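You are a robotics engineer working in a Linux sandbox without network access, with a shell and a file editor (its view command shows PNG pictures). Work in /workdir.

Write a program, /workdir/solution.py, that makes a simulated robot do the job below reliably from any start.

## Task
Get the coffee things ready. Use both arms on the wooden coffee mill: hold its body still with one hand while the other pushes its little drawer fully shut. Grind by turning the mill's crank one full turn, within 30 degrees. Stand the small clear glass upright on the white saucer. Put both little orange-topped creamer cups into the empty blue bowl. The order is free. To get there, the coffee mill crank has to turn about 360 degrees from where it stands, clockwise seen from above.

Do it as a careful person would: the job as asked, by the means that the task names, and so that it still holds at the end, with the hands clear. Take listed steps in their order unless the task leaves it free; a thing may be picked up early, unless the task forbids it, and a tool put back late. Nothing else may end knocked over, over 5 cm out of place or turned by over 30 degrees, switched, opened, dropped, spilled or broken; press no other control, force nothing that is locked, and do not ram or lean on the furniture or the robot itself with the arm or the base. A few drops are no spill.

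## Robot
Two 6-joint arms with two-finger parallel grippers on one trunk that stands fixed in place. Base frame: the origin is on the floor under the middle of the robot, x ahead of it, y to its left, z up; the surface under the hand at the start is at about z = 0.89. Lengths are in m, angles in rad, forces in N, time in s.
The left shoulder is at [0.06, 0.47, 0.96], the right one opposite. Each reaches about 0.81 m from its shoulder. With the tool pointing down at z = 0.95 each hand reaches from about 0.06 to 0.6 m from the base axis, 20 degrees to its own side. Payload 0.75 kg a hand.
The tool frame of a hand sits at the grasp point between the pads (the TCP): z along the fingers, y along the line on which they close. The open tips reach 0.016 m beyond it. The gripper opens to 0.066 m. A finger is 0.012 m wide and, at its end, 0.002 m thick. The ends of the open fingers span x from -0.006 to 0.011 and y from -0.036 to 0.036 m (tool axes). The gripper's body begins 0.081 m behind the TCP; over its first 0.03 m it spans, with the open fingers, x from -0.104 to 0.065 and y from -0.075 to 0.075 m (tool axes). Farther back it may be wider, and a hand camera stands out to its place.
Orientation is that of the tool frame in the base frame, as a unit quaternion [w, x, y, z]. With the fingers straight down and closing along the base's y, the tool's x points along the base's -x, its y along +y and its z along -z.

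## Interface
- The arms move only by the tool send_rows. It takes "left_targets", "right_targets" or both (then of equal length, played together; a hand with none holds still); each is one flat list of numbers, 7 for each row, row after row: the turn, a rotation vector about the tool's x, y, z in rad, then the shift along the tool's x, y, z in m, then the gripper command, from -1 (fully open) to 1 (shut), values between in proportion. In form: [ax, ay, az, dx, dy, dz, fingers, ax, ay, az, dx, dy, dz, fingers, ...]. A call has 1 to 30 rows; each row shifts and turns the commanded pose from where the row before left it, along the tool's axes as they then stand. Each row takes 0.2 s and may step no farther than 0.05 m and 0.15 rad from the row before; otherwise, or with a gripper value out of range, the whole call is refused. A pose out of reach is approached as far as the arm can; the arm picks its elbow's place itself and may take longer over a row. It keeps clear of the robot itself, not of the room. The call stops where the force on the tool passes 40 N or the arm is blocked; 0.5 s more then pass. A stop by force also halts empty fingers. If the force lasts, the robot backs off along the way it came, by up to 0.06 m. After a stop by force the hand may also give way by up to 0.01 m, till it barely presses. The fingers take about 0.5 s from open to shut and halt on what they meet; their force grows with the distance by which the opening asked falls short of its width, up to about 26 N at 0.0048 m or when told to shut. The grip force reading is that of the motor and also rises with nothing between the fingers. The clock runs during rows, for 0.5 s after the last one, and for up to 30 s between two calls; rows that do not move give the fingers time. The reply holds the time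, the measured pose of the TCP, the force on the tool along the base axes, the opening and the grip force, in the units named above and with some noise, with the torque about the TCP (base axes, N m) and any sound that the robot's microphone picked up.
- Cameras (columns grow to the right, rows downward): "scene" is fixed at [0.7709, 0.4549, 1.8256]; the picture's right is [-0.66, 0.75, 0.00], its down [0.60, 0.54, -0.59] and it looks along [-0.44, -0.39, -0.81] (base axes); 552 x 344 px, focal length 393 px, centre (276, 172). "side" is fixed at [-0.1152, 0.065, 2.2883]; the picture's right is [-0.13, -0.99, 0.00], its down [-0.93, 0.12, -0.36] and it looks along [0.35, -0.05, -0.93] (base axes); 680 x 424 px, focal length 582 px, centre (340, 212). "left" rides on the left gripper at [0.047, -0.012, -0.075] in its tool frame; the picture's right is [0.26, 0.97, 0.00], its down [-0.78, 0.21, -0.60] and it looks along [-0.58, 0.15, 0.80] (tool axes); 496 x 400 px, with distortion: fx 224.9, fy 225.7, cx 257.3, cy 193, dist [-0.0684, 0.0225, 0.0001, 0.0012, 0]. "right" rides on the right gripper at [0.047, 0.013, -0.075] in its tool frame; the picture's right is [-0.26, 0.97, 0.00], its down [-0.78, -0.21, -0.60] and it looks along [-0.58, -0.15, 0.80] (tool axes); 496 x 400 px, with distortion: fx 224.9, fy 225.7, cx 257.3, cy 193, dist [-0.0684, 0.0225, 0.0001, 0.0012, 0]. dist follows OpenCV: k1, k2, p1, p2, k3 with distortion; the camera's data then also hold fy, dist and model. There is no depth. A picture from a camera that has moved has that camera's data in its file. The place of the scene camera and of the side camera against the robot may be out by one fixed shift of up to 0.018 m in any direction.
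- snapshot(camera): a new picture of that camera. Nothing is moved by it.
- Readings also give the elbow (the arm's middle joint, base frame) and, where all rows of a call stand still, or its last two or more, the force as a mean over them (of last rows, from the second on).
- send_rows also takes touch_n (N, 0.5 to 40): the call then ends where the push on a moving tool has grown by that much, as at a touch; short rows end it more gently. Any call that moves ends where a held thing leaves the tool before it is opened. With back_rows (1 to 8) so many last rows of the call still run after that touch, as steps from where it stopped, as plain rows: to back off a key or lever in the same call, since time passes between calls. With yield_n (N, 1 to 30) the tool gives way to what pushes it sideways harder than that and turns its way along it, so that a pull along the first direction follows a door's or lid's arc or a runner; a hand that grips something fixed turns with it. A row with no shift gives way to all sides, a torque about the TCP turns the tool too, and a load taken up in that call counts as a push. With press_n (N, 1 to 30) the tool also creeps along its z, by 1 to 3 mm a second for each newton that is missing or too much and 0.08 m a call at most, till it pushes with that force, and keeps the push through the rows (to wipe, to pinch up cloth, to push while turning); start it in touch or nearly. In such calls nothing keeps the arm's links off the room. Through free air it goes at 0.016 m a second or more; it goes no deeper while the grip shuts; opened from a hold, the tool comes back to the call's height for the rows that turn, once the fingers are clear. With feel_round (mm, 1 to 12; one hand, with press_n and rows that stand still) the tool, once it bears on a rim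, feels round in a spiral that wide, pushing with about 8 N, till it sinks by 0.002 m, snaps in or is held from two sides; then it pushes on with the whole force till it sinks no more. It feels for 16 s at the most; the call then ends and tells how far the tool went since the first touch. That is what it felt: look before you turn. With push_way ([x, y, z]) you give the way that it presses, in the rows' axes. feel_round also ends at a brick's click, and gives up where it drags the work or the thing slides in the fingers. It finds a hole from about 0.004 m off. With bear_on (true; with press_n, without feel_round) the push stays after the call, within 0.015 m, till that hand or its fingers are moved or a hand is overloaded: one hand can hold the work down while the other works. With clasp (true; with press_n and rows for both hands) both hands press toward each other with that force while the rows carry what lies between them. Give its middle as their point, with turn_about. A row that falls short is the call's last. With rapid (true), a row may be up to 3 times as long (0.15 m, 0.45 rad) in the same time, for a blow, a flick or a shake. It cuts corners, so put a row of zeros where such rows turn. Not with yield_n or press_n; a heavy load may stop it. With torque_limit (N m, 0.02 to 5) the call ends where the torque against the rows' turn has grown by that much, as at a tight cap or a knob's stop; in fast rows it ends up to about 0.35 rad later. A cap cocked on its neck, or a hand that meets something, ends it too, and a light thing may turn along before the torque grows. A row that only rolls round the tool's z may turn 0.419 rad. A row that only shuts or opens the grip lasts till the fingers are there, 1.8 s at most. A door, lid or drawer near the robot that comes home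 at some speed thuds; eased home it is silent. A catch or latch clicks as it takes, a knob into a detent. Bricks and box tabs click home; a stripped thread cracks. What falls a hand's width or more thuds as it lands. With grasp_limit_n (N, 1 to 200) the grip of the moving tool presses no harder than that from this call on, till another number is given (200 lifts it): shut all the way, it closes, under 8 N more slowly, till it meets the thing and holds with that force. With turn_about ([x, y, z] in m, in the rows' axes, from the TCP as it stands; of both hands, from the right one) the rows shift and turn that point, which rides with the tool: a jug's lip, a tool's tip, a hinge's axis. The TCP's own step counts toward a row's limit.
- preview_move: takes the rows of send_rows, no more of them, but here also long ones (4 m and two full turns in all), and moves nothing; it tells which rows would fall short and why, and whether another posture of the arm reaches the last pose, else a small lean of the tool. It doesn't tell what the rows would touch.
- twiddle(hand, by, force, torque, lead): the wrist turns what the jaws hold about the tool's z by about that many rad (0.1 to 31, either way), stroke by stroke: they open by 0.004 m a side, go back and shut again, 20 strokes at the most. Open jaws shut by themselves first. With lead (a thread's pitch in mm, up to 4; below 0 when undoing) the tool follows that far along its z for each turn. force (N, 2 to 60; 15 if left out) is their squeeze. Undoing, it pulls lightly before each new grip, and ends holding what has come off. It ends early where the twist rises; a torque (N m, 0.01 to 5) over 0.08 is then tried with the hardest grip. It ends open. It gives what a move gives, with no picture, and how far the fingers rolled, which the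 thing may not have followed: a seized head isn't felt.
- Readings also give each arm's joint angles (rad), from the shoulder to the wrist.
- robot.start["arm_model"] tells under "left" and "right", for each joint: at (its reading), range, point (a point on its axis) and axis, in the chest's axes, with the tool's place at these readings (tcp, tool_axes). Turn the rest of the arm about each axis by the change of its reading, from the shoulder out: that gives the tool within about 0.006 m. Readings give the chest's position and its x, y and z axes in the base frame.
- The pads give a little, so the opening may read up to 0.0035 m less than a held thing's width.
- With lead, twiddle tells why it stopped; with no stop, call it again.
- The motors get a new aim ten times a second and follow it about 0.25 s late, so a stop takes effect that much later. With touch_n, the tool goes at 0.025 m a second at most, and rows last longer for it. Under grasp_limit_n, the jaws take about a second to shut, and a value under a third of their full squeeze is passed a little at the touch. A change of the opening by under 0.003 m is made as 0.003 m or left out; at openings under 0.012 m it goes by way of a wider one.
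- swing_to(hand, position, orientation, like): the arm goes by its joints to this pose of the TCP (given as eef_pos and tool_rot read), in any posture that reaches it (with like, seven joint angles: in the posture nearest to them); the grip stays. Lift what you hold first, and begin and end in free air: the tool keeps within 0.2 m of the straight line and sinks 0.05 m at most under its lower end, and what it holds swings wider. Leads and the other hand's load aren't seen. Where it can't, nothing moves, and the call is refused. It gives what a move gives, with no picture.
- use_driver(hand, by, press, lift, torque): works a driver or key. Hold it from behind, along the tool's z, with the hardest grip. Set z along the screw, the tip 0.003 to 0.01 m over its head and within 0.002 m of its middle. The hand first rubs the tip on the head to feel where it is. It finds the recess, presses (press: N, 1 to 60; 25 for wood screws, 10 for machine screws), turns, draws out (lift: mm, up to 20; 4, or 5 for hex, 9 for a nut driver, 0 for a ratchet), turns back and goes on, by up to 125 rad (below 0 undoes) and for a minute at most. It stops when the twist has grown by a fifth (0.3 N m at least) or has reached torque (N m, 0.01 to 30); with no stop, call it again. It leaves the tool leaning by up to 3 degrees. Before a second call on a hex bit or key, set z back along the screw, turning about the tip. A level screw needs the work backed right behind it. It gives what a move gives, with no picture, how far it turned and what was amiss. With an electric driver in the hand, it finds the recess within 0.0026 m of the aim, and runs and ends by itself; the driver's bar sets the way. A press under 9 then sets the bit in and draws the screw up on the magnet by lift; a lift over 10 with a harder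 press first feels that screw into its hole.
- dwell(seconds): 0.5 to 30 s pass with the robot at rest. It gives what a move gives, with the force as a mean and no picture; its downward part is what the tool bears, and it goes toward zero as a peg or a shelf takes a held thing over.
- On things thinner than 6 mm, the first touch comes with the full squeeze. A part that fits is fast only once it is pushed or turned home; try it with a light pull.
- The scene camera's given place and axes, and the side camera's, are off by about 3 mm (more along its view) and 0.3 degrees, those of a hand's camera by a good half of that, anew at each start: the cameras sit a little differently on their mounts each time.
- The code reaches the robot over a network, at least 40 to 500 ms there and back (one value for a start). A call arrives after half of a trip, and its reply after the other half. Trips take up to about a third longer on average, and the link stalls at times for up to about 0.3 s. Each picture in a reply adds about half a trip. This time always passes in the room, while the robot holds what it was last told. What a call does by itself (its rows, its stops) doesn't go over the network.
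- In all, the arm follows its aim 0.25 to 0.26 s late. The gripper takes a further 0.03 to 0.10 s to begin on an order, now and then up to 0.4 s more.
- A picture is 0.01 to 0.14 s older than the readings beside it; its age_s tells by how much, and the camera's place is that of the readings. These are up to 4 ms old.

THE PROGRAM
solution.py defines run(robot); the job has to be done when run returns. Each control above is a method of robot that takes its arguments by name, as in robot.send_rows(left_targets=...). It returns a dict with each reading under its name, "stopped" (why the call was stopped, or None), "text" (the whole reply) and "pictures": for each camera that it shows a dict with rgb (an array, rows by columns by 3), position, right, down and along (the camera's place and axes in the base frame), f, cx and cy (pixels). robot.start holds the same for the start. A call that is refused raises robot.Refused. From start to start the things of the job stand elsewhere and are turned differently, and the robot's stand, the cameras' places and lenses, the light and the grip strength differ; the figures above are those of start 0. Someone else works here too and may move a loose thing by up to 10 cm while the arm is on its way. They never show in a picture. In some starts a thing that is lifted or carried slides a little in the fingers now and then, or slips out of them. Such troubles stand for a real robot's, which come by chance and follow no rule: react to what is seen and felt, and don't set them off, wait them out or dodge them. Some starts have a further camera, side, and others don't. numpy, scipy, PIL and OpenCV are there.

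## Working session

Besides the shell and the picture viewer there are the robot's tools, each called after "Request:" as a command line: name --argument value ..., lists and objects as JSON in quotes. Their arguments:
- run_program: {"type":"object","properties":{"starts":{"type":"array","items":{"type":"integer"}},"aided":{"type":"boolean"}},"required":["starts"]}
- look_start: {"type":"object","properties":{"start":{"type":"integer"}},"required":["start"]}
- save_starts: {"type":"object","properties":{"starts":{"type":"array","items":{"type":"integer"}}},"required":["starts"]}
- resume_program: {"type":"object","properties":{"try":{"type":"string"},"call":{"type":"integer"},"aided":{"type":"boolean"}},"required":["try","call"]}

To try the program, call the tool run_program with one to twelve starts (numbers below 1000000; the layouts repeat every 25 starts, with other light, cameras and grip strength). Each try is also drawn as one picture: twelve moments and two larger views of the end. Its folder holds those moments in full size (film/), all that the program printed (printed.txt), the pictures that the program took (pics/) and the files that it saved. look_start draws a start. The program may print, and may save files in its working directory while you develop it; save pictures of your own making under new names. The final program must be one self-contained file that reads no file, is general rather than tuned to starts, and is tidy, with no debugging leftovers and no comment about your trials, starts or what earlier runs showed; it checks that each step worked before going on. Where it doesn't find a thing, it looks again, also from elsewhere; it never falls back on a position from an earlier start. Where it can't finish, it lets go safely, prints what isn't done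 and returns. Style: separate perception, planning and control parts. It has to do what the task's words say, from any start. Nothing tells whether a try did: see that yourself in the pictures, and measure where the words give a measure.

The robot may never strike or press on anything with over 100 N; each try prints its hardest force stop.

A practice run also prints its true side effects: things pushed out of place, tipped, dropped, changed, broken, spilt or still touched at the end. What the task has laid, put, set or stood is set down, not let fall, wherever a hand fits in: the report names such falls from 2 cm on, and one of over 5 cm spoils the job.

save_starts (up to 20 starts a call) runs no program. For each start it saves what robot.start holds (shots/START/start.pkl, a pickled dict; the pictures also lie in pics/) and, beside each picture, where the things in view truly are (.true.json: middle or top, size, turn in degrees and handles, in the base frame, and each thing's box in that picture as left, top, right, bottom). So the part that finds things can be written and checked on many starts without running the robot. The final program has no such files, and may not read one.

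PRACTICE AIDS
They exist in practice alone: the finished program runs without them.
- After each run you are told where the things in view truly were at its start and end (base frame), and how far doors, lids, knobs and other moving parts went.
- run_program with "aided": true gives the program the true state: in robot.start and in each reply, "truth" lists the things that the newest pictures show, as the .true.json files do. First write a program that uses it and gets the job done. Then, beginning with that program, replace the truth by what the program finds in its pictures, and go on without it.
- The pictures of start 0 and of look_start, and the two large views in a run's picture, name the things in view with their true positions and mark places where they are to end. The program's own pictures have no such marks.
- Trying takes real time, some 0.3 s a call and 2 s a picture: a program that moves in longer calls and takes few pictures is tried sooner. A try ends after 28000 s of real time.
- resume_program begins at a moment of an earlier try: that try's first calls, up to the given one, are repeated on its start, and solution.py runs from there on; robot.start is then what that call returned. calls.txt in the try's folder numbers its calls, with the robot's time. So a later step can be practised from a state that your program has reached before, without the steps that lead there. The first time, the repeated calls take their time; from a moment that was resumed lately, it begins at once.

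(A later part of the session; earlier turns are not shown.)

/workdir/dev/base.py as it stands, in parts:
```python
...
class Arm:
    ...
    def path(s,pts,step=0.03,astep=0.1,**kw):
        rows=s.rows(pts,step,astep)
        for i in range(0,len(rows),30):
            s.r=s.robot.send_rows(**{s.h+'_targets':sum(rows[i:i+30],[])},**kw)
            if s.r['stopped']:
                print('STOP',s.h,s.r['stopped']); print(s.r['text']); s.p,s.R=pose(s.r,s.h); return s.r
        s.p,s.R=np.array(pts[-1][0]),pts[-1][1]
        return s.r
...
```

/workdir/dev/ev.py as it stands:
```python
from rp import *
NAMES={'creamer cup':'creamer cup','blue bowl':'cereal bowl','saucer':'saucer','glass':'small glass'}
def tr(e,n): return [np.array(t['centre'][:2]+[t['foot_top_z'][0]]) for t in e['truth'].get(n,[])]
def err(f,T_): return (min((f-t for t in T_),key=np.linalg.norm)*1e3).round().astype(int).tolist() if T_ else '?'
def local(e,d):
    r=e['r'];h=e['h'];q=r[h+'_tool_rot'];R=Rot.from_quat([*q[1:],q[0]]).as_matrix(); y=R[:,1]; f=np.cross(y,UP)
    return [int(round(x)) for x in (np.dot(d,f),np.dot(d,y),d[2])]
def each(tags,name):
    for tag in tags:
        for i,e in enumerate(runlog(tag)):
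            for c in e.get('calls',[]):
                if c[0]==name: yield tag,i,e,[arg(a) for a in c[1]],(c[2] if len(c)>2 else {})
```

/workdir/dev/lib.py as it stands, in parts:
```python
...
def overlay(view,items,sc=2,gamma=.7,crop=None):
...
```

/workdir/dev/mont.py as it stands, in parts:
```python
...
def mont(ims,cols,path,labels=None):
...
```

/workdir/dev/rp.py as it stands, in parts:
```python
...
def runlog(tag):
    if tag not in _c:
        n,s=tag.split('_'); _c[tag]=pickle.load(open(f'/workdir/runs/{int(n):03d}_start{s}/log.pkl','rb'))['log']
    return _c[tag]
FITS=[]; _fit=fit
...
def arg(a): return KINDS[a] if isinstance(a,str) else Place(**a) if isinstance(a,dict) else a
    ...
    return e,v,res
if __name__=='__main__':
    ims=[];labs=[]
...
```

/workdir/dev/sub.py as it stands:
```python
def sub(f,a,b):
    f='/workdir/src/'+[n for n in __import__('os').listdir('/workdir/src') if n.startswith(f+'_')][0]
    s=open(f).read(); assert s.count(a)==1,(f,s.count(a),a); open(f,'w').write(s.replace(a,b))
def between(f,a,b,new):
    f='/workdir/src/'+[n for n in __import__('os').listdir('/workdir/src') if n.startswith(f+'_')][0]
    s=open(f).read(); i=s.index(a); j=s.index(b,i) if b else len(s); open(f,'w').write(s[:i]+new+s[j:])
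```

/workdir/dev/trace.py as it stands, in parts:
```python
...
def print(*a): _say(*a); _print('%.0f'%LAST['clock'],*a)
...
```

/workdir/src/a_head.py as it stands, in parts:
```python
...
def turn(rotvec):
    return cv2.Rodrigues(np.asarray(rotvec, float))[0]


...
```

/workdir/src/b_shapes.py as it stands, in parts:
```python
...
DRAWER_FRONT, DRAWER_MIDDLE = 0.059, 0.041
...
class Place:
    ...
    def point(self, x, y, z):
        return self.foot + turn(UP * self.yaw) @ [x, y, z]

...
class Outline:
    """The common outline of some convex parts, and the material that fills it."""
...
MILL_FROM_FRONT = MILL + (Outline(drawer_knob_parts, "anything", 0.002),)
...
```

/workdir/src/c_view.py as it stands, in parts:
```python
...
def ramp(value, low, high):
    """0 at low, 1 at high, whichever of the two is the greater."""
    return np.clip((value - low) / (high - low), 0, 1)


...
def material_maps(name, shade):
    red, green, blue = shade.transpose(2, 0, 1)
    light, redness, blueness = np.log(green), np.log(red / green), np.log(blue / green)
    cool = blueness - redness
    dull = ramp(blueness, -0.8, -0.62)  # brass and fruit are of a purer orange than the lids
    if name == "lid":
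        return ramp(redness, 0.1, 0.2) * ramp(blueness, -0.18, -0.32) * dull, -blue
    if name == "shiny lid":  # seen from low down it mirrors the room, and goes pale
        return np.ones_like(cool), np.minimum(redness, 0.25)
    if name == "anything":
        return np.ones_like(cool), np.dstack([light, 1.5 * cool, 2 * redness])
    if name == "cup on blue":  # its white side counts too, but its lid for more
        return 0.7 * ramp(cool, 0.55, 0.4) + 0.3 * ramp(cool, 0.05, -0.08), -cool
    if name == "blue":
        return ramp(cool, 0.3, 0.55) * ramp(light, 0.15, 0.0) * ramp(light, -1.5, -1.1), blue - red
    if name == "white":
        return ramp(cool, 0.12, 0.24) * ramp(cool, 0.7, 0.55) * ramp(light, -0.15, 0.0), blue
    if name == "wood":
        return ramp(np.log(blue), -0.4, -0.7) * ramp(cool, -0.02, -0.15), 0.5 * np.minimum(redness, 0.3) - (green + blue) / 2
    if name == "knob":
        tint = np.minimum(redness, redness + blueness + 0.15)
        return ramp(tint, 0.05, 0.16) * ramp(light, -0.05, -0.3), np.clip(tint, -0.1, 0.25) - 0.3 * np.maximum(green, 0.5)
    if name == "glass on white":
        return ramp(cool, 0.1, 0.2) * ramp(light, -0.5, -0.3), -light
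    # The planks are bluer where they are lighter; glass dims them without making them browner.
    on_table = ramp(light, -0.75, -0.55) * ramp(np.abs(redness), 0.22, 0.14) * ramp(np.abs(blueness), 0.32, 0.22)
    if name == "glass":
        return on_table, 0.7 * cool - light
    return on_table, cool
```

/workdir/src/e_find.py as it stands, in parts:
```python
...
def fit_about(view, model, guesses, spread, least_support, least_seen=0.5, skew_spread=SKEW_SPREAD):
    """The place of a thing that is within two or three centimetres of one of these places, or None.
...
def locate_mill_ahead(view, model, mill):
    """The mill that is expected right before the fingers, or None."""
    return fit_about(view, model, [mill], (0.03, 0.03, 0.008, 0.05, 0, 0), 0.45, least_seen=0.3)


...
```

Request:
run_program --starts '[41,25,26,29,30,34,37,38]' --aided true

```text
start 41: the program ran to its end; ended at 371 s after 258 calls; force stops 0; side effects: none; picture: runs/026_start41/film.png
truly, at the start (base frame, m): hand coffee mill middle [0.412, -0.05, 0.981], turned -150.0 degrees; coffee mill drawer middle [0.378, 0.009, 0.924], slid to 0.06 (shut 0.0, open 0.08); coffee mill crank middle [0.362, -0.079, 1.103], turned to -0.0 degrees (shut 0.0, open 360.0); small glass middle [0.313, -0.211, 0.935], turned -31.0 degrees; saucer middle [0.469, -0.274, 0.902], turned -114.0 degrees; creamer cup middle [0.386, 0.137, 0.911], turned 110.0 degrees; cereal bowl middle [0.66, 0.068, 0.92], turned -44.0 degrees; creamer cup middle [0.29, 0.141, 0.911], turned 70.0 degrees; basting brush middle [0.565, -0.536, 0.897], turned 90.0 degrees; oil dish middle [0.565, -0.71, 0.908], turned 90.0 degrees
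truly, at the end (base frame, m): hand coffee mill middle [0.413, -0.051, 0.981], turned -150.0 degrees; coffee mill drawer middle [0.409, -0.044, 0.924], slid to 0.0 (shut 0.0, open 0.08); coffee mill crank middle [0.369, -0.088, 1.103], turned to 349.3 degrees (shut 0.0, open 360.0); small glass middle [0.465, -0.271, 0.94], turned -47.0 degrees; saucer middle [0.469, -0.274, 0.902], turned -114.0 degrees; creamer cup middle [0.672, 0.056, 0.919], turned 115.0 degrees; cereal bowl middle [0.659, 0.068, 0.92], turned -47.0 degrees; creamer cup middle [0.638, 0.085, 0.927], turned 43.0 degrees; basting brush middle [0.565, -0.536, 0.897], turned 90.0 degrees; oil dish middle [0.565, -0.71, 0.908], turned 90.0 degrees
truly, parts that move: coffee mill drawer slides from 0 (shut) to 80 (open) mm: 60 at the start, -0 to 60 on the way, 0 at the end; coffee mill crank turns from 0 (shut) to 360 (open) degrees: -0 at the start, -0.1 to 349.3 on the way, 349.3 at the end; thermometer button slides from 0 (shut) to 4 (open) mm: -0 at the start, -0 to -0 on the way, -0 at the end; kitchen scale tare button slides from 0 (shut) to 2 (open) mm: -0 at the start, -0 to -0 on the way, -0 at the end
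64 Setback: the creamer cup is no longer in front of the hand
288    !! stopped 192 stopped in row 24 (right hand): the held thing left the tool; the commanded pose is now the measured one
288 A stroke ended early: the right hand was stopped: stopped in row 24 (right hand): the held thing left the tool; the commanded pose is now the measured one

start 25: the program ran to its end; ended at 440 s after 251 calls; force stops 0; side effects: none; picture: runs/026_start25/film.png
truly, at the start (base frame, m): hand coffee mill middle [0.45, -0.005, 0.981], turned -150.0 degrees; coffee mill drawer middle [0.416, 0.054, 0.924], slid to 0.06 (shut 0.0, open 0.08); coffee mill crank middle [0.4, -0.034, 1.103], turned to -0.0 degrees (shut 0.0, open 360.0); small glass middle [0.381, -0.38, 0.935], turned 81.0 degrees; saucer middle [0.502, -0.236, 0.902], turned -28.0 degrees; creamer cup middle [0.408, 0.245, 0.911], turned 146.0 degrees; cereal bowl middle [0.596, 0.251, 0.92], turned -22.0 degrees; creamer cup middle [0.337, 0.357, 0.911], turned -107.0 degrees; basting brush middle [0.565, -0.586, 0.897], turned 90.0 degrees
truly, at the end (base frame, m): hand coffee mill middle [0.45, -0.005, 0.981], turned -150.0 degrees; coffee mill drawer middle [0.446, 0.002, 0.924], slid to 0.0 (shut 0.0, open 0.08); coffee mill crank middle [0.402, -0.036, 1.103], turned to 357.5 degrees (shut 0.0, open 360.0); small glass middle [0.498, -0.236, 0.94], turned 94.0 degrees; saucer middle [0.502, -0.236, 0.902], turned -28.0 degrees; creamer cup middle [0.616, 0.242, 0.921], turned 151.0 degrees; cereal bowl middle [0.596, 0.251, 0.92], turned -22.0 degrees; creamer cup middle [0.576, 0.259, 0.924], turned -101.0 degrees; basting brush middle [0.565, -0.586, 0.897],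 turned 90.0 degrees
truly, parts that move: coffee mill drawer slides from 0 (shut) to 80 (open) mm: 60 at the start, -0 to 60 on the way, 0 at the end; coffee mill crank turns from 0 (shut) to 360 (open) degrees: -0 at the start, -2.2 to 357.5 on the way, 357.5 at the end; thermometer button slides from 0 (shut) to 4 (open) mm: -0 at the start, -0 to -0 on the way, -0 at the end; kitchen scale tare button slides from 0 (shut) to 2 (open) mm: -0 at the start, -0 to -0 on the way, -0 at the end

start 26: the program ran to its end; ended at 343 s after 247 calls; force stops 0; side effects: none; picture: runs/026_start26/film.png
truly, at the start (base frame, m): hand coffee mill middle [0.45, -0.105, 0.981], turned -150.0 degrees; coffee mill drawer middle [0.416, -0.046, 0.924], slid to 0.06 (shut 0.0, open 0.08); coffee mill crank middle [0.4, -0.134, 1.103], turned to -0.0 degrees (shut 0.0, open 360.0); small glass middle [0.318, -0.31, 0.935], turned -58.0 degrees; saucer middle [0.516, -0.325, 0.902], turned -93.0 degrees; creamer cup middle [0.349, 0.271, 0.911], turned -141.0 degrees; cereal bowl middle [0.566, 0.15, 0.92], turned 144.0 degrees; creamer cup middle [0.289, 0.098, 0.911], turned -152.0 degrees; basting brush middle [0.565, -0.536, 0.897], turned 90.0 degrees; coffee mill hopper middle [0.45, -0.105, 1.011], turned 90.0 degrees; oil dish middle [0.565, -0.71, 0.908], turned 90.0 degrees
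truly, at the end (base frame, m): hand coffee mill middle [0.452, -0.104, 0.981], turned -149.0 degrees; coffee mill drawer middle [0.448, -0.097, 0.924], slid to 0.0 (shut 0.0, open 0.08); coffee mill crank middle [0.406, -0.137, 1.103], turned to 355.3 degrees (shut 0.0, open 360.0); small glass middle [0.517, -0.324, 0.94], turned -54.0 degrees; saucer middle [0.516, -0.325, 0.902], turned -93.0 degrees; creamer cup middle [0.583, 0.137, 0.921], turned -138.0 degrees; cereal bowl middle [0.566, 0.15, 0.92], turned 144.0 degrees; creamer cup middle [0.549, 0.162, 0.924], turned -127.0 degrees; basting brush middle [0.565, -0.536, 0.897], turned 90.0 degrees; coffee mill hopper middle [0.452, -0.104, 1.011], turned 91.0 degrees; oil dish middle [0.565, -0.71, 0.908], turned 90.0 degrees
truly, parts that move: coffee mill drawer slides from 0 (shut) to 80 (open) mm: 60 at the start, -0 to 60 on the way, 0 at the end; coffee mill crank turns from 0 (shut) to 360 (open) degrees: -0 at the start, -1.7 to 355.3 on the way, 355.3 at the end; thermometer button slides from 0 (shut) to 4 (open) mm: -0 at the start, -0 to -0 on the way, -0 at the end; kitchen scale tare button slides from 0 (shut) to 2 (open) mm: -0 at the start, -0 to -0 on the way, -0 at the end

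start 29: the program ran to its end; ended at 368 s after 241 calls; force stops 1, the hardest at 40 N; side effects: none; picture: runs/026_start29/film.png
truly, at the start (base frame, m): hand coffee mill middle [0.45, -0.038, 0.981], turned -150.0 degrees; coffee mill drawer middle [0.416, 0.021, 0.924], slid to 0.06 (shut 0.0, open 0.08); coffee mill crank middle [0.4, -0.067, 1.103], turned to -0.0 degrees (shut 0.0, open 360.0); small glass middle [0.308, -0.35, 0.935], turned -39.0 degrees; saucer middle [0.519, -0.232, 0.902], turned 1.0 degrees; creamer cup middle [0.426, 0.354, 0.911], turned -39.0 degrees; cereal bowl middle [0.601, 0.189, 0.92], turned -163.0 degrees; creamer cup middle [0.342, 0.283, 0.911], turned -150.0 degrees; basting brush middle [0.565, -0.486, 0.897], turned 90.0 degrees; oil dish middle [0.565, -0.66, 0.908], turned 90.0 degrees
truly, at the end (base frame, m): hand coffee mill middle [0.457, -0.045, 0.981], turned -150.0 degrees; coffee mill drawer middle [0.453, -0.038, 0.924], slid to 0.0 (shut 0.0, open 0.08); coffee mill crank middle [0.408, -0.076, 1.103], turned to 357.8 degrees (shut 0.0, open 360.0); small glass middle [0.518, -0.233, 0.94], turned -67.0 degrees; saucer middle [0.519, -0.232, 0.902], turned 1.0 degrees; creamer cup middle [0.581, 0.199, 0.925], turned -80.0 degrees; cereal bowl middle [0.601, 0.189, 0.92], turned -163.0 degrees; creamer cup middle [0.622, 0.186, 0.921], turned -176.0 degrees; basting brush middle [0.565, -0.486, 0.897], turned 90.0 degrees; oil dish middle [0.565, -0.66, 0.908], turned 90.0 degrees
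truly, parts that move: coffee mill drawer slides from 0 (shut) to 80 (open) mm: 60 at the start, -0 to 60 on the way, 0 at the end; coffee mill crank turns from 0 (shut) to 360 (open) degrees: -0 at the start, -0.2 to 357.8 on the way, 357.8 at the end; thermometer button slides from 0 (shut) to 4 (open) mm: -0 at the start, -0 to -0 on the way, -0 at the end; kitchen scale tare button slides from 0 (shut) to 2 (open) mm: -0 at the start, -0 to -0 on the way, -0 at the end
21 Setback: the creamer cup is no longer in front of the hand
162    !! stopped 112 stopped in row 3 (left hand): the force on the tool passed its limit at 40 N (the readings are from after the stop); the commanded pose is now the measured one
166 Setback: the left hand was stopped: stopped in row 3 (left hand): the force on the tool passed its limit at 40 N (the readings are from after the stop); the commanded pose is now the measured one

start 30: the program ran to its end; ended at 353 s after 257 calls; force stops 0; side effects: none; picture: runs/026_start30/film.png
truly, at the start (base frame, m): hand coffee mill middle [0.45, -0.032, 0.981], turned -150.0 degrees; coffee mill drawer middle [0.416, 0.027, 0.924], slid to 0.06 (shut 0.0, open 0.08); coffee mill crank middle [0.4, -0.061, 1.103], turned to -0.0 degrees (shut 0.0, open 360.0); small glass middle [0.452, -0.4, 0.935], turned -28.0 degrees; saucer middle [0.55, -0.232, 0.902], turned -90.0 degrees; creamer cup middle [0.408, 0.315, 0.911], turned -46.0 degrees; cereal bowl middle [0.609, 0.257, 0.92], turned 163.0 degrees; creamer cup middle [0.271, 0.252, 0.911], turned -6.0 degrees; basting brush middle [0.565, -0.436, 0.897], turned 90.0 degrees; oil dish middle [0.565, -0.61, 0.908], turned 90.0 degrees
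truly, at the end (base frame, m): hand coffee mill middle [0.446, -0.033, 0.981], turned -151.0 degrees; coffee mill drawer middle [0.442, -0.026, 0.924], slid to 0.0 (shut 0.0, open 0.08); coffee mill crank middle [0.398, -0.064, 1.103], turned to 355.8 degrees (shut 0.0, open 360.0); small glass middle [0.55, -0.234, 0.94], turned -14.0 degrees; saucer middle [0.55, -0.232, 0.902], turned -90.0 degrees; creamer cup middle [0.588, 0.263, 0.925], turned -41.0 degrees; cereal bowl middle [0.609, 0.257, 0.92], turned 163.0 degrees; creamer cup middle [0.629, 0.251, 0.92], turned 12.0 degrees; basting brush middle [0.565, -0.436, 0.897], turned 90.0 degrees; oil dish middle [0.565, -0.61, 0.908], turned 90.0 degrees
truly, parts that move: coffee mill drawer slides from 0 (shut) to 80 (open) mm: 60 at the start, -0 to 60 on the way, 0 at the end; coffee mill crank turns from 0 (shut) to 360 (open) degrees: -0 at the start, -0 to 355.8 on the way, 355.8 at the end; thermometer button slides from 0 (shut) to 4 (open) mm: -0 at the start, -0 to -0 on the way, -0 at the end; kitchen scale tare button slides from 0 (shut) to 2 (open) mm: -0 at the start, -0 to -0 on the way, -0 at the end; churn paddle turns from 0 (shut) to 360 (open) degrees: -0 at the start, -0 to -0 on the way, -0 at the end

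start 34: the program ran to its end; ended at 395 s after 239 calls; force stops 0; side effects: none; picture: runs/026_start34/film.png
truly, at the start (base frame, m): hand coffee mill middle [0.582, -0.1, 0.981], turned -150.0 degrees; coffee mill drawer middle [0.548, -0.041, 0.924], slid to 0.06 (shut 0.0, open 0.08); coffee mill crank middle [0.532, -0.129, 1.103], turned to -0.0 degrees (shut 0.0, open 360.0); small glass middle [0.461, -0.257, 0.935], turned -9.0 degrees; saucer middle [0.64, -0.386, 0.902], turned 85.0 degrees; creamer cup middle [0.643, 0.271, 0.911], turned -86.0 degrees; cereal bowl middle [0.689, 0.128, 0.92], turned -129.0 degrees; creamer cup middle [0.462, 0.076, 0.911], turned -154.0 degrees; basting brush middle [0.615, -0.586, 0.897], turned 90.0 degrees
truly, at the end (base frame, m): hand coffee mill middle [0.583, -0.102, 0.981], turned -150.0 degrees; coffee mill drawer middle [0.579, -0.095, 0.924], slid to 0.0 (shut 0.0, open 0.08); coffee mill crank middle [0.536, -0.135, 1.103], turned to 354.1 degrees (shut 0.0, open 360.0); small glass middle [0.633, -0.387, 0.94], turned -13.0 degrees; saucer middle [0.64, -0.386, 0.902], turned 85.0 degrees; creamer cup middle [0.704, 0.117, 0.919], turned -98.0 degrees; cereal bowl middle [0.689, 0.128, 0.92], turned -129.0 degrees; creamer cup middle [0.669, 0.143, 0.926], turned -119.0 degrees; basting brush middle [0.615, -0.586, 0.897], turned 90.0 degrees
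truly, parts that move: coffee mill drawer slides from 0 (shut) to 80 (open) mm: 60 at the start, -0 to 60 on the way, 0 at the end; coffee mill crank turns from 0 (shut) to 360 (open) degrees: -0 at the start, -0.1 to 354.1 on the way, 354.1 at the end; thermometer button slides from 0 (shut) to 4 (open) mm: -0 at the start, -0 to -0 on the way, -0 at the end; kitchen scale tare button slides from 0 (shut) to 2 (open) mm: -0 at the start, -0 to -0 on the way, -0 at the end; churn paddle turns from 0 (shut) to 360 (open) degrees: -0 at the start, -0 to -0 on the way, -0 at the end

start 37: the program ran to its end; ended at 358 s after 248 calls; force stops 0; side effects: none; picture: runs/026_start37/film.png
truly, at the start (base frame, m): hand coffee mill middle [0.45, 0.022, 0.981], turned -150.0 degrees; coffee mill drawer middle [0.416, 0.081, 0.924], slid to 0.06 (shut 0.0, open 0.08); coffee mill crank middle [0.4, -0.007, 1.103], turned to -0.0 degrees (shut 0.0, open 360.0); small glass middle [0.401, -0.282, 0.935], turned -159.0 degrees; saucer middle [0.55, -0.178, 0.902], turned -90.0 degrees; creamer cup middle [0.404, 0.313, 0.911], turned 175.0 degrees; cereal bowl middle [0.643, 0.142, 0.92], turned -177.0 degrees; creamer cup middle [0.307, 0.198, 0.911], turned 36.0 degrees; basting brush middle [0.565, -0.636, 0.897], turned 90.0 degrees
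truly, at the end (base frame, m): hand coffee mill middle [0.449, 0.022, 0.981], turned -151.0 degrees; coffee mill drawer middle [0.445, 0.029, 0.924], slid to 0.0 (shut 0.0, open 0.08); coffee mill crank middle [0.401, -0.009, 1.103], turned to 356.8 degrees (shut 0.0, open 360.0); small glass middle [0.549, -0.168, 0.94], turned -155.0 degrees; saucer middle [0.55, -0.178, 0.902], turned -90.0 degrees; creamer cup middle [0.624, 0.156, 0.926], turned 169.0 degrees; cereal bowl middle [0.643, 0.142, 0.92], turned -177.0 degrees; creamer cup middle [0.661, 0.133, 0.921], turned 69.0 degrees; basting brush middle [0.565, -0.636, 0.897], turned 90.0 degrees
truly, parts that move: coffee mill drawer slides from 0 (shut) to 80 (open) mm: 60 at the start, -0 to 60 on the way, 0 at the end; coffee mill crank turns from 0 (shut) to 360 (open) degrees: -0 at the start, -0.1 to 357.1 on the way, 356.8 at the end; thermometer button slides from 0 (shut) to 4 (open) mm: -0 at the start, -0 to -0 on the way, -0 at the end; kitchen scale tare button slides from 0 (shut) to 2 (open) mm: -0 at the start, -0 to -0 on the way, -0 at the end

start 38: the program ran to its end; ended at 342 s after 235 calls; force stops 0; side effects: none; picture: runs/026_start38/film.png
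truly, at the start (base frame, m): hand coffee mill middle [0.45, -0.089, 0.981], turned -150.0 degrees; coffee mill drawer middle [0.416, -0.03, 0.924], slid to 0.06 (shut 0.0, open 0.08); coffee mill crank middle [0.4, -0.118, 1.103], turned to -0.0 degrees (shut 0.0, open 360.0); small glass middle [0.285, -0.358, 0.935], turned 56.0 degrees; saucer middle [0.498, -0.296, 0.902], turned 5.0 degrees; creamer cup middle [0.389, 0.182, 0.911], turned 11.0 degrees; cereal bowl middle [0.57, 0.144, 0.92], turned 101.0 degrees; creamer cup middle [0.296, 0.169, 0.911], turned 97.0 degrees; basting brush middle [0.565, -0.486, 0.897], turned 90.0 degrees; oil dish middle [0.565, -0.66, 0.908], turned 90.0 degrees; coffee mill hopper middle [0.45, -0.089, 1.011], turned 90.0 degrees
truly, at the end (base frame, m): hand coffee mill middle [0.45, -0.086, 0.981], turned -150.0 degrees; coffee mill drawer middle [0.446, -0.08, 0.924], slid to 0.0 (shut 0.0, open 0.08); coffee mill crank middle [0.397, -0.108, 1.103], turned to 368.3 degrees (shut 0.0, open 360.0); small glass middle [0.501, -0.301, 0.94], turned 93.0 degrees; saucer middle [0.498, -0.296, 0.902], turned 5.0 degrees; creamer cup middle [0.586, 0.133, 0.92], turned 8.0 degrees; cereal bowl middle [0.57, 0.144, 0.92], turned 101.0 degrees; creamer cup middle [0.551, 0.157, 0.925], turned 115.0 degrees; basting brush middle [0.565, -0.486, 0.897], turned 90.0 degrees; oil dish middle [0.565, -0.66, 0.908], turned 90.0 degrees; coffee mill hopper middle [0.45, -0.086, 1.011], turned 90.0 degrees
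truly, parts that move: coffee mill drawer slides from 0 (shut) to 80 (open) mm: 60 at the start, -0 to 60 on the way, 0 at the end; coffee mill crank turns from 0 (shut) to 360 (open) degrees: -0 at the start, -0 to 368.5 on the way, 368.3 at the end; thermometer button slides from 0 (shut) to 4 (open) mm: -0 at the start, -0 to -0 on the way, -0 at the end; kitchen scale tare button slides from 0 (shut) to 2 (open) mm: -0 at the start, -0 to -0 on the way, -0 at the end
```

```bash
cd /workdir && grep -v inbowl runs/026_start29/trace.txt | sed -n '18,36p' | cut -c1-130; cat dev/mv.py; python dev/mv.py 26 145 167 start29; grep -v inbowl runs/026_start41/trace.txt | sed -n '7,16p' | cut -c1-130; grep -c thud runs/026*/trace.txt
```

```text
 105 #22 blue bowl [[4, 9, -7]]
 111 #25 glass [[-2, -5, 0]]
 114 #26 mill ([4, -4, -4], 'yaw 119 dr 59.0/60.0')
 120 #27 mill ([4, -3, -6], 'yaw 120 dr 59.0/60.0')
 123 #28 crank 0/-0
 127 #29 mill ahead ([1, 2, -2], 'yaw 120')
 141 #29 press True 6 lag 7
 142 #29 shut right 0.0097 tilt 60 z 109
 147 #30 mill ahead ([28, 17, -3], 'yaw 118')
 158 #30     ['heard: thud']
 162 #30    !! stopped 112 stopped in row 3 (left hand): the force on the tool passed its limit at 40 N (the readings are from aft
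 166 #30 Setback: the left hand was stopped: stopped in row 3 (left hand): the force on the tool passed its limit at 40 N (the rea
 176 #31 mill ([3, -3, -6], 'yaw 119 dr -2.9/0.0')
 182 #32 mill ([-1, -3, -7], 'yaw 120 dr -2.9/0.0')
 184 #33 crank 1/1
 189 #34 knob ([1, 1, 2], 'cr 1/1')
 194 #35 knob ([1, 2, 1], 'cr 2/1')
 200 #35 shut right 0.0232 tilt 40 z 224
 210 #36 knob ([0, 0, 4], 'cr 62/62')
import sys,glob,pickle,numpy as np
np.set_printoptions(precision=3,suppress=True,linewidth=200)
M=pickle.load(open(glob.glob(f'/workdir/runs/{int(sys.argv[1]):03d}_*{sys.argv[4] if len(sys.argv)>4 else ""}')[0]+'/moves.pkl','rb'))
for m in M:
    if float(sys.argv[2])<=m['t']<=float(sys.argv[3]):
        print(m['side'][0],'%.0f'%m['t'],m['n'],m['pos']-[0,0,.89],'err',((m['pos']-m['aim'][0])*1e3).round().astype(int),'lead',((m['cmd']-m['aim'][0])*1e3).round().astype(int),'y%.0f/%.0f t%.0f/%.0f'%tuple(np.degrees([m['yaw'],m['aim'][1],m['tilt'],m['aim'][2]])),'s%.3f'%m['stretch'],'F%.0f'%np.linalg.norm(m['F']),'w%.3f'%m['w'],' '.join(m['extra'])[:150])
l 147 13 [0.365 0.117 0.045] err [-2  4 -1] lead [ 2 -2  2] y-61/-60 t39/40 s0.367 F14 w0.054 
l 149 5 [0.395 0.132 0.051] err [-1  0  1] lead [ 2 -2  2] y-62/-62 t40/40 s0.380 F15 w0.054 
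l 150 1 [0.393 0.135 0.047] err [-3  0 -1] lead [-2  1  8] y-62/-62 t39/40 s0.378 F15 w0.054 
l 151 1 [0.396 0.136 0.049] err [-2 -1 -1] lead [ 3 -2 15] y-62/-62 t40/40 s0.379 F10 w0.054 
l 152 3 [0.407 0.122 0.052] err [1 2 2] lead [ 2 -2  2] y-62/-62 t40/40 s0.394 F16 w0.054 
l 154 3 [0.413 0.102 0.048] err [2 2 1] lead [ 2 -2  2] y-62/-62 t40/40 s0.410 F16 w0.054 
l 155 3 [0.42  0.089 0.049] err [2 4 1] lead [ 2 -2  3] y-62/-62 t40/40 s0.424 F18 w0.054 
l 156 3 [0.428 0.071 0.049] err [0 4 1] lead [ 2 -2  3] y-62/-62 t40/40 s0.442 F18 w0.054 
l 158 3 [0.435 0.058 0.046] err [-2  7 -2] lead [ 2 -2  3] y-64/-62 t39/40 s0.459 F35 w0.054 heard: thud
l 159 3 [0.438 0.055 0.046] err [-1  6 -2] lead [ 2 -2  3] y-63/-62 t39/40 s0.462 F37 w0.054 
l 160 3 [0.439 0.054 0.046] err [-1  8 -2] lead [ 2 -2  3] y-63/-62 t39/40 s0.464 F41 w0.055 
l 162 3 [0.44  0.052 0.046] err [-2  9 -2] lead [ 2 -2  3] y-64/-62 t39/40 s0.466 F4 w0.054 stopped in row 3 (left hand): the force on the tool passed its limit at 40 N (the readings are from after the stop); the commanded pose is now the mea
l 163 5 [0.414 0.096 0.05 ] err [-2  0  4] lead [-1  1 12] y-64/-64 t39/39 s0.420 F18 w0.054 
r 164 1 [ 0.485 -0.093  0.11 ] err [ 5 -6  7] lead [-1 -1 -1] y111/112 t60/60 s0.551 F2 w0.036 
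r 166 8 [ 0.508 -0.146  0.159] err [ 4 -5 15] lead [-2  0 21] y112/112 t61/60 s0.569 F8 w0.036 
  47 #9 blue bowl [[-2, -4, -10]]
  54 #12 creamer cup [[1, 4, -5]]
  61 #13 ahead creamer cup False
  64 #13 Setback: the creamer cup is no longer in front of the hand
  67 #14 blue bowl [[1, -3, -10]]
  73 #17 creamer cup [[6, 1, -3]]
  75 #18 creamer cup [[2, 4, -5]]
  82 #19 ahead creamer cup [4, 1, 1]
  83 #20 ahead creamer cup [3, 2, 1]
  89 #20 shut left 0.0474 tilt 45 z 38
runs/026_start25/trace.txt:0
runs/026_start26/trace.txt:0
runs/026_start29/trace.txt:1
runs/026_start30/trace.txt:0
runs/026_start34/trace.txt:0
runs/026_start37/trace.txt:0
runs/026_start38/trace.txt:0
runs/026_start41/trace.txt:0
```

```bash
cd /workdir/dev && python rp.py 2 1.5 26_29:29,30 26_41:12,13
```

```text
26_29 29 [('locate_mill_ahead', True)] [('0.77 0.62', [1.6, -1.3, -0.2], [-3.0, 5.0, 4.0]), ('0.77 0.62', [1.7, -1.3, -0.1], [3.0, -1.0, 4.0]), ('0.76 0.62', [1.9, -1.3, -0.2], [6.0, -13.0, 4.0]), ('0.76 0.62', [1.7, -1.3, -0.2], [-0.0, 11.0, 4.0]), ('0.47 0.65', [-1.2, -2.4, 0.6], [1.0, -5.0, -2.0]), ('0.41 0.59', [-0.7, -1.4, 0.8], [3.0, 2.0, -0.0]), ('0.37 0.59', [2.7, 0.7, 2.0], [-3.0, 4.0, 8.0])]
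26_29 30 [('locate_mill_ahead', True)] [('0.30 0.71', [3.5, -3.9, -0.1], [-3.0, 1.0, 1.0]), ('0.45 0.66', [1.7, -5.7, 1.1], [-3.0, 2.0, 3.0]), ('0.51 0.67', [2.6, -4.2, 1.0], [-3.0, 2.0, 2.0]), ('0.42 0.69', [-1.5, -6.3, 1.7], [-0.0, -4.0, 8.0]), ('0.38 0.68', [0.4, 1.3, -1.5], [5.0, 1.0, 0.0]), ('0.38 0.72', [6.2, -2.3, 0.6], [2.0, -6.0, -5.0]), ('0.45 0.66', [1.6, -4.8, 0.5], [-15.0, 11.0, 5.0])]
26_41 12 [('locate', True)] [('1.00 1.00', [-1.1, -0.2, 0.1], [4.0, -5.0, -5.0]), ('0.44 1.00', [0.1, 3.1, 0.1], [-6.0, 3.0, -1.0]), ('0.00 0.00', [0.0, 0.0, 0.0], [0.0, 0.0, 0.0])]
26_41 13 [('locate_ahead', False)] [('0.25 0.94', [4.5, -0.6, -0.1], [-13.0, 49.0, 23.0]), ('0.49 1.00', [-2.5, -5.6, -0.0], [0.0, 13.0, 10.0]), ('0.49 1.00', [-0.1, -4.2, 0.0], [1.0, 11.0, 8.0]), ('0.44 1.00', [-2.8, -2.5, -0.1], [-2.0, -8.0, 3.0]), ('0.50 1.00', [-2.3, -6.1, 0.0], [4.0, 2.0, 10.0]), ('0.39 1.00', [-6.7, 4.8, 0.2], [-3.0, -9.0, 4.0]), ('0.57 1.00', [-4.0, -2.4, -0.1], [11.0, -40.0, -8.0])]
```

View /workdir/dev/m.png

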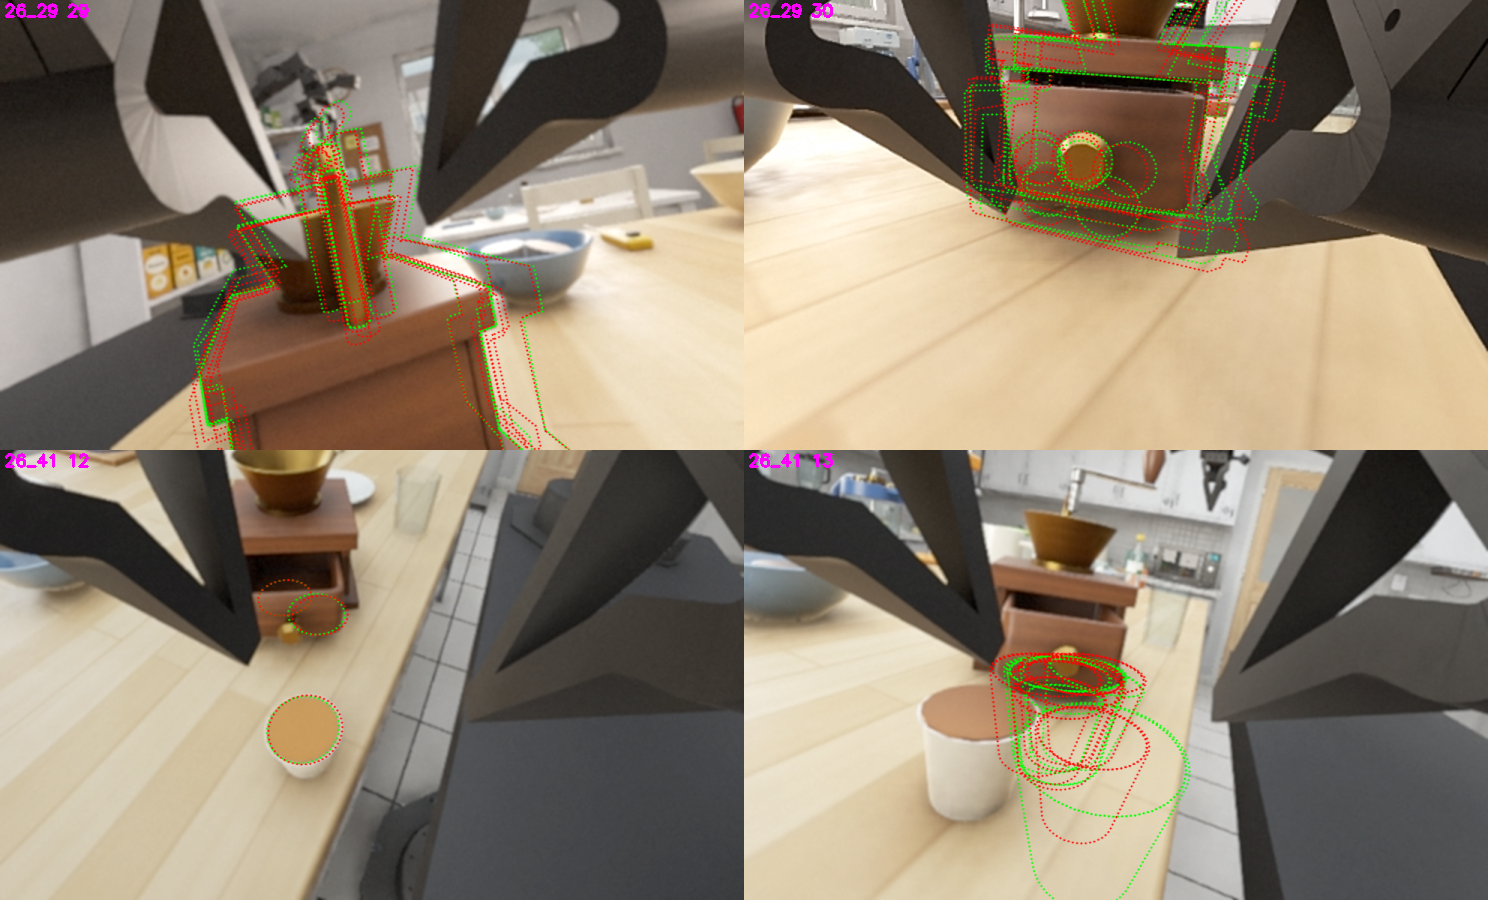

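```bash
cd /workdir/dev && cat t34.py t35.py; grep -h "mill ahead" ../runs/02[56]*/trace.txt | cut -c1-80 | paste - - 
```

```text
# mill and knob: new multi-start against the logged calls
from ev import *
import os,lib
tags=[os.path.basename(d).replace('start','') for d in sorted(glob.glob('/workdir/runs/0[12]*_*')) if int(os.path.basename(d)[:3])>=16]
tags=tags[int(sys.argv[2])::2]
old={k:getattr(lib,k) for k in dir(lib) if not k.startswith('__')}; exec(open('/tmp/e_old.py').read(),old)
def chosen(r,key):
    c=[f for m,f,p in FITS if r is not None and np.allclose(key(f.place),r)]
    return c[0] if c else None
dg=lambda a:round(float(np.degrees(a)),1)
out=[]
if sys.argv[1]=='mill':
  for tag,i,e,a,k in each(tags,'locate_mill'):
    v=hv(e); near=a[0]; Tt=tr(e,'hand coffee mill'); close=len(a)>1 and a[1]<.05
    FITS.clear(); o=old['locate_mill'](v,*a) if len(a)>1 else None; fo=FITS[-1][1] if FITS else None
    FITS.clear(); t0=time.time(); r=locate_mill_ahead(v,MILL_FROM_FRONT if e['h']=='left' else MILL_FROM_BEHIND,near) if close else locate_mill(v,near,a[2] if len(a[2])==1 else np.arange(0,.076,.015)); dt=time.time()-t0; f=chosen(r and r.foot,lambda p:p.foot)
    tdr=e['truth']['coffee mill drawer'][0]['now']
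    out.append((close,fo.support,f.support if f else 0,dt))
    if not f or not o or f.support<.65 or np.linalg.norm(r.foot-o.foot)>.005 or (not close and len(a[2])>1 and abs(r.drawer-tdr)>.0025):
        print(tag,i,'close' if close else 'far%d'%len(a[2]),'old %.2f'%fo.support,o and err(o.foot,Tt),'new',f and ('%.2f seen %.2f'%(f.support,f.seen),err(r.foot,Tt),'yaw',dg(r.yaw),'dr %.1f/%.1f'%(r.drawer*1e3,tdr*1e3),'sk',dg(np.linalg.norm(f.skew))))
  A=np.array(out)
  for c in (0,1): print(c,np.percentile(A[A[:,0]==c,1:],[0,5,25,50],axis=0).T,(A[:,0]==c).sum())
else:
  for tag,i,e,a,k in each(tags,'locate_knob'):
    v=hv(e); FITS.clear(); o=old['locate_knob'](v,*a); fo=FITS[-1][1]
    FITS.clear(); t0=time.time(); r=locate_knob(v,*a); dt=time.time()-t0; f=chosen(r,lambda p:p.knob())
    out.append((fo.support,f.support if f else 0,dt))
    if not f or o is None or f.support<.7 or np.linalg.norm(r-o)>.005:
        print(tag,i,'old %.2f'%fo.support,local(e,(fo.place.knob()-a[0].knob())*1e3),'new',f and ('%.2f'%f.support,local(e,(r-a[0].knob())*1e3)))
  print(np.percentile(out,[0,5,25,50],axis=0).T,len(out))
from ev import *
ims=[];labs=[]
for spec in sys.argv[1:]:
    tag,idx=spec.split(':')
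    for i in eval('['+idx+']'):
        e=runlog(tag)[i]; v=hv(e); c=e['calls'][0]; a=[arg(x) for x in c[1]]; FITS.clear()
        r=locate_mill_ahead(v,MILL_FROM_FRONT if e['h']=='left' else MILL_FROM_BEHIND,a[0] if isinstance(a[0],Place) else a[1]) if c[0]=='locate_mill_ahead' or (len(a)>2 and a[1]<.05) else locate_mill(v,a[0],a[-1] if len(a[-1])==1 else np.arange(0,.076,.015))
        m,f,p=next((x for x in FITS if r is not None and np.allclose(x[1].place.foot,r.foot)),max(FITS,key=lambda x:x[1].support))
        im=overlay(v,[(m,f.place,f.skew,(0,255,0))],2)[:640]
        ims.append(cv2.resize(im,None,fx=.55,fy=.55,interpolation=cv2.INTER_AREA)[::-1,::-1].copy()); labs.append(f'{tag} {i} {f.support:.2f} {r is not None}')
mont(ims,3,'m.png',labs)
  97 #23 mill ahead ([5, -3, 8], 'yaw 120')	 114 #24 mill ahead ([4, 8, 7], 'yaw 122')
 119 #30 mill ahead ([-17, 3, -5], 'yaw 123')	 136 #31 mill ahead ([17, 17, 6], 'yaw 124')
 123 #24 mill ahead ([-6, 6, -8], 'yaw 121')	 144 #25 mill ahead ([-10, -16, -2], 'yaw 119')
 111 #23 mill ahead ([-5, 10, -9], 'yaw 118')	 128 #24 mill ahead ([-1, -1, 4], 'yaw 119')
 125 #23 mill ahead ([6, -10, 13], 'yaw 119')	 143 #24 mill ahead ([-2, -1, -1], 'yaw 119')
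 125 #23 mill ahead ([2, 1, 7], 'yaw 119')	 144 #24 mill ahead ([-1, 0, -3], 'yaw 121')
 138 #23 mill ahead ([3, 5, 1], 'yaw 119')	 159 #24 mill ahead ([5, -5, -3], 'yaw 122')
 112 #23 mill ahead ([-9, 3, -14], 'yaw 121')	 129 #24 mill ahead ([1, -2, -5], 'yaw 119')
 123 #23 mill ahead ([2, 3, 1], 'yaw 119')	 144 #24 mill ahead ([2, 6, 6], 'yaw 121')
 101 #23 mill ahead ([-6, 6, -10], 'yaw 122')	 118 #24 mill ahead ([-3, -8, 3], 'yaw 120')
 127 #29 mill ahead ([1, 2, -2], 'yaw 120')	 147 #30 mill ahead ([28, 17, -3], 'yaw 118')
 103 #23 mill ahead ([1, -6, 11], 'yaw 122')	 123 #24 mill ahead ([3, -2, -2], 'yaw 121')
 114 #23 mill ahead ([0, 0, 2], 'yaw 120')	 134 #24 mill ahead ([4, -4, 1], 'yaw 121')
 112 #23 mill ahead ([-10, 5, 0], 'yaw 125')	 129 #24 mill ahead ([9, 5, 2], 'yaw 123')
 100 #23 mill ahead ([6, 2, 8], 'yaw 118')	 119 #24 mill ahead ([-12, -12, -10], 'yaw 117')
 129 #29 mill ahead ([-9, 3, -13], 'yaw 121')	 148 #30 mill ahead ([2, -4, -15], 'yaw 119')
```

```bash
cd /workdir/dev && cat > t37.py <<'E'
# all front close-ups with the chosen fit
from ev import *
import os
tags=[os.path.basename(d).replace('start','') for d in sorted(glob.glob('/workdir/runs/0[12]*_*')) if int(os.path.basename(d)[:3])>=16]
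def fronts():
  for tag in tags:
    for i,e in enumerate(runlog(tag)):
      for c in e.get('calls',[]):
        a=[arg(x) for x in c[1]]
        if e['h']=='left' and c[0]=='locate_mill_ahead': yield tag,i,e,a[1]
        elif e['h']=='left' and c[0]=='locate_mill' and len(a)>2 and a[1]<.05: yield tag,i,e,a[0]
if __name__=='__main__':
  ims=[];labs=[]
  for tag,i,e,near in list(fronts())[int(sys.argv[1]):int(sys.argv[2])]:
    v=hv(e); FITS.clear(); r=locate_mill_ahead(v,MILL_FROM_FRONT,near)
    m,f,p=next((x for x in FITS if r is not None and np.allclose(x[1].place.foot,r.foot)),max(FITS,key=lambda x:x[1].support))
    im=overlay(v,[(m,f.place,f.skew,(0,255,0))],2,gamma=1)[200:760,150:850]
    ims.append(cv2.resize(im,None,fx=.5,fy=.5,interpolation=cv2.INTER_AREA)[::-1,::-1].copy()); labs.append(f'{tag} {i} {f.support:.2f} {r is not None}')
  print(len(list(fronts()))); mont(ims,5,'m.png',labs)
E
python t37.py -20 100
```

```text
40
```

View /workdir/dev/m.png

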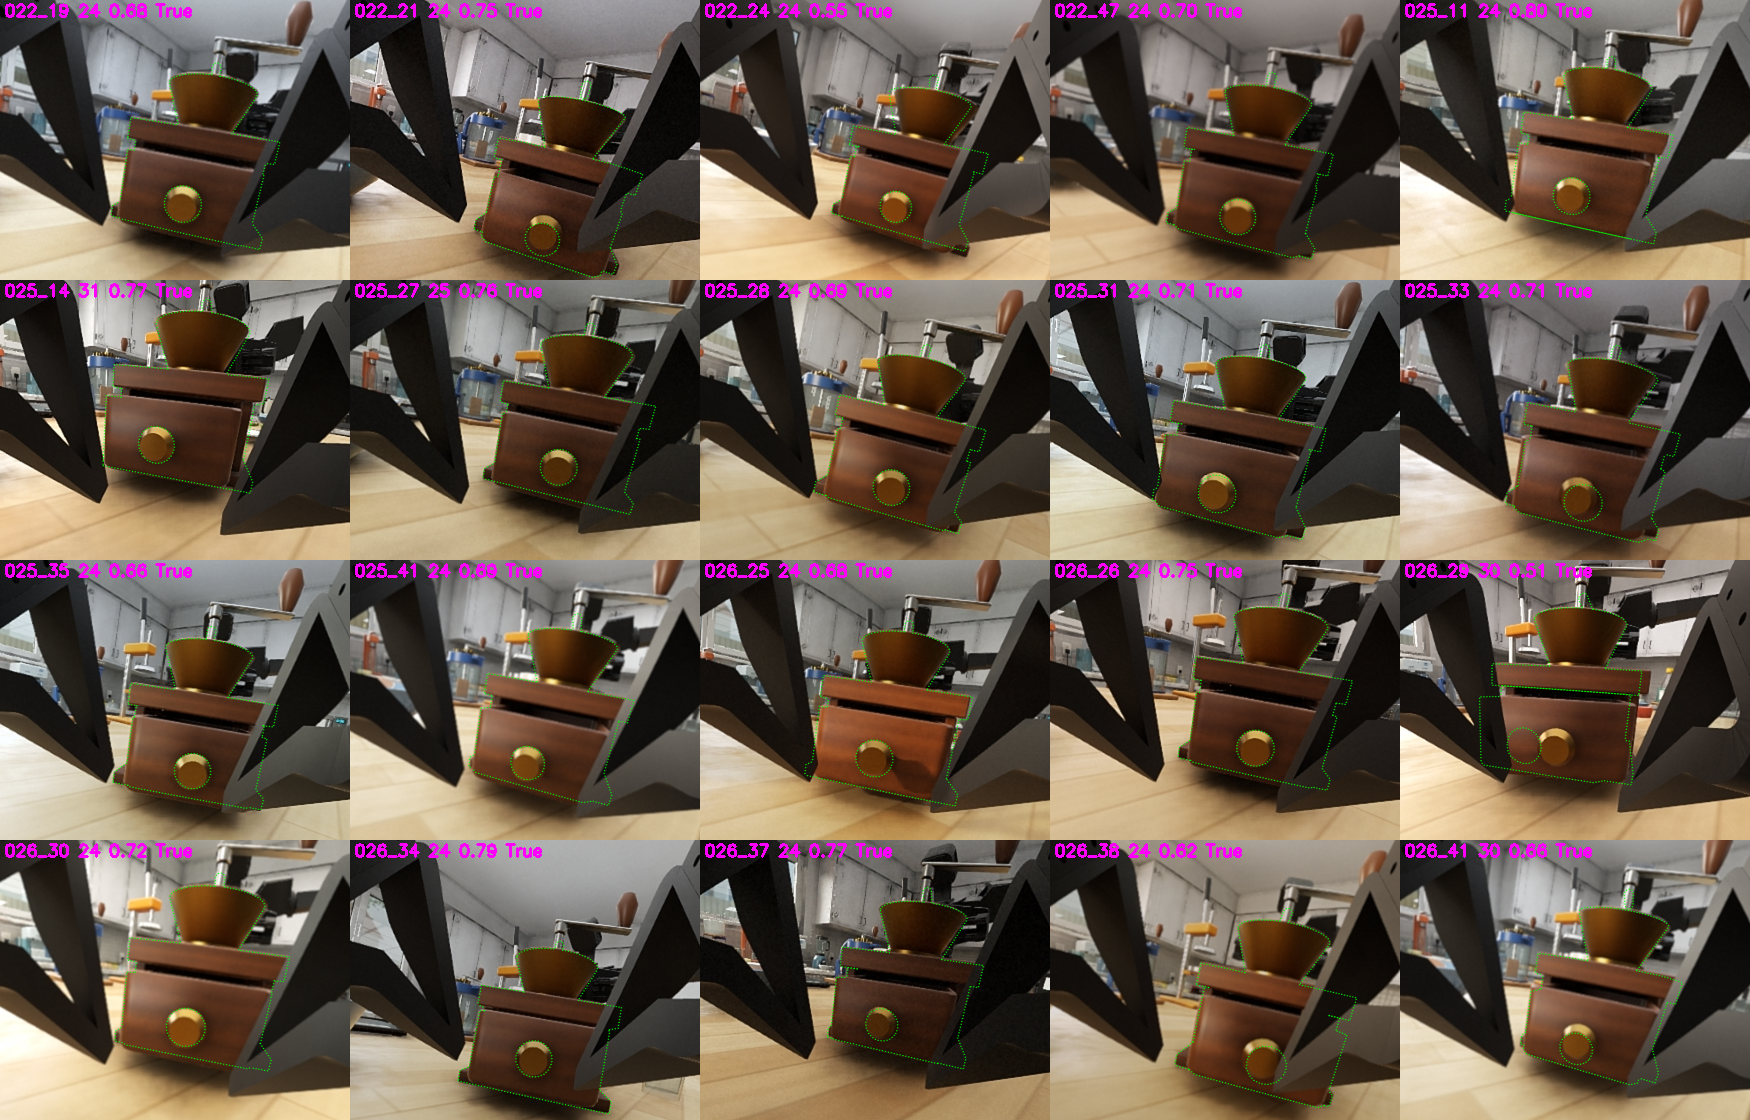

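```bash
cd /workdir/dev && python - <<'E'
from sub import *
sub('c','''    if name == "knob":''','''    if name == "brass":
        return ramp(-redness - blueness, 0.1, 0.3), np.clip(-redness - blueness, -0.1, 0.4)
    if name == "knob":''')
E
cat > t38.py <<'E'
from t37 import *
DK=(Outline(drawer_knob_parts,"brass",0.003),)
ims=[];labs=[];D=[]
for tag,i,e,near in fronts():
    v=hv(e); FITS.clear(); o=locate_mill_ahead(v,MILL_FROM_FRONT,near); fo=next(x[1] for x in FITS if np.allclose(x[1].place.foot,o.foot))
    ko=(o.point(DRAWER_FRONT+o.drawer+.02,0,DRAWER_MIDDLE)-v.tcp)@turn(fo.skew)+v.tcp
    FITS.clear(); r=fit_about(v,DK,[near],(.015,.015,.015,0,0,0),.55,skew_spread=0)
    m,f,p=next((x for x in FITS if r is not None and np.allclose(x[1].place.foot,r.foot)),max(FITS,key=lambda x:x[1].support))
    k=f.place.point(DRAWER_FRONT+near.drawer+.02,0,DRAWER_MIDDLE); d=local(e,(k-ko)*1e3); D.append(d)
    print(tag,i,'%.2f %.2f'%(f.support,f.seen),'vs old',d,'vs prior',local(e,(f.place.foot-near.foot)*1e3))
    im=overlay(v,[(m,f.place,f.skew,(0,255,0))],3,gamma=1,crop=200)
    ims.append(im[::-1,::-1].copy()); labs.append(f'{tag} {f.support:.2f}')
mont(ims,8,'m.png',labs); print(np.median(D,0))
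E
python t38.py
```

```text
016_0 17 0.97 1.00 vs old [-8, -1, 3] vs prior [-1, 4, -1]
016_9 24 0.97 1.00 vs old [23, 1, -5] vs prior [26, 3, -5]
017_11 32 0.00 0.00 vs old [14, 20, 32] vs prior [0, 0, 0]Traceback (most recent call last):
  File "/workdir/dev/t38.py", line 5, in <module>
    v=hv(e); FITS.clear(); o=locate_mill_ahead(v,MILL_FROM_FRONT,near); fo=next(x[1] for x in FITS if np.allclose(x[1].place.foot,o.foot))
                                                                           ~~~~^^^^^^^^^^^^^^^^^^^^^^^^^^^^^^^^^^^^^^^^^^^^^^^^^^^^^^^^^^^
  File "/workdir/dev/t38.py", line 5, in <genexpr>
    v=hv(e); FITS.clear(); o=locate_mill_ahead(v,MILL_FROM_FRONT,near); fo=next(x[1] for x in FITS if np.allclose(x[1].place.foot,o.foot))
                                                                                                                                  ^^^^^^
AttributeError: 'NoneType' object has no attribute 'foot'
```

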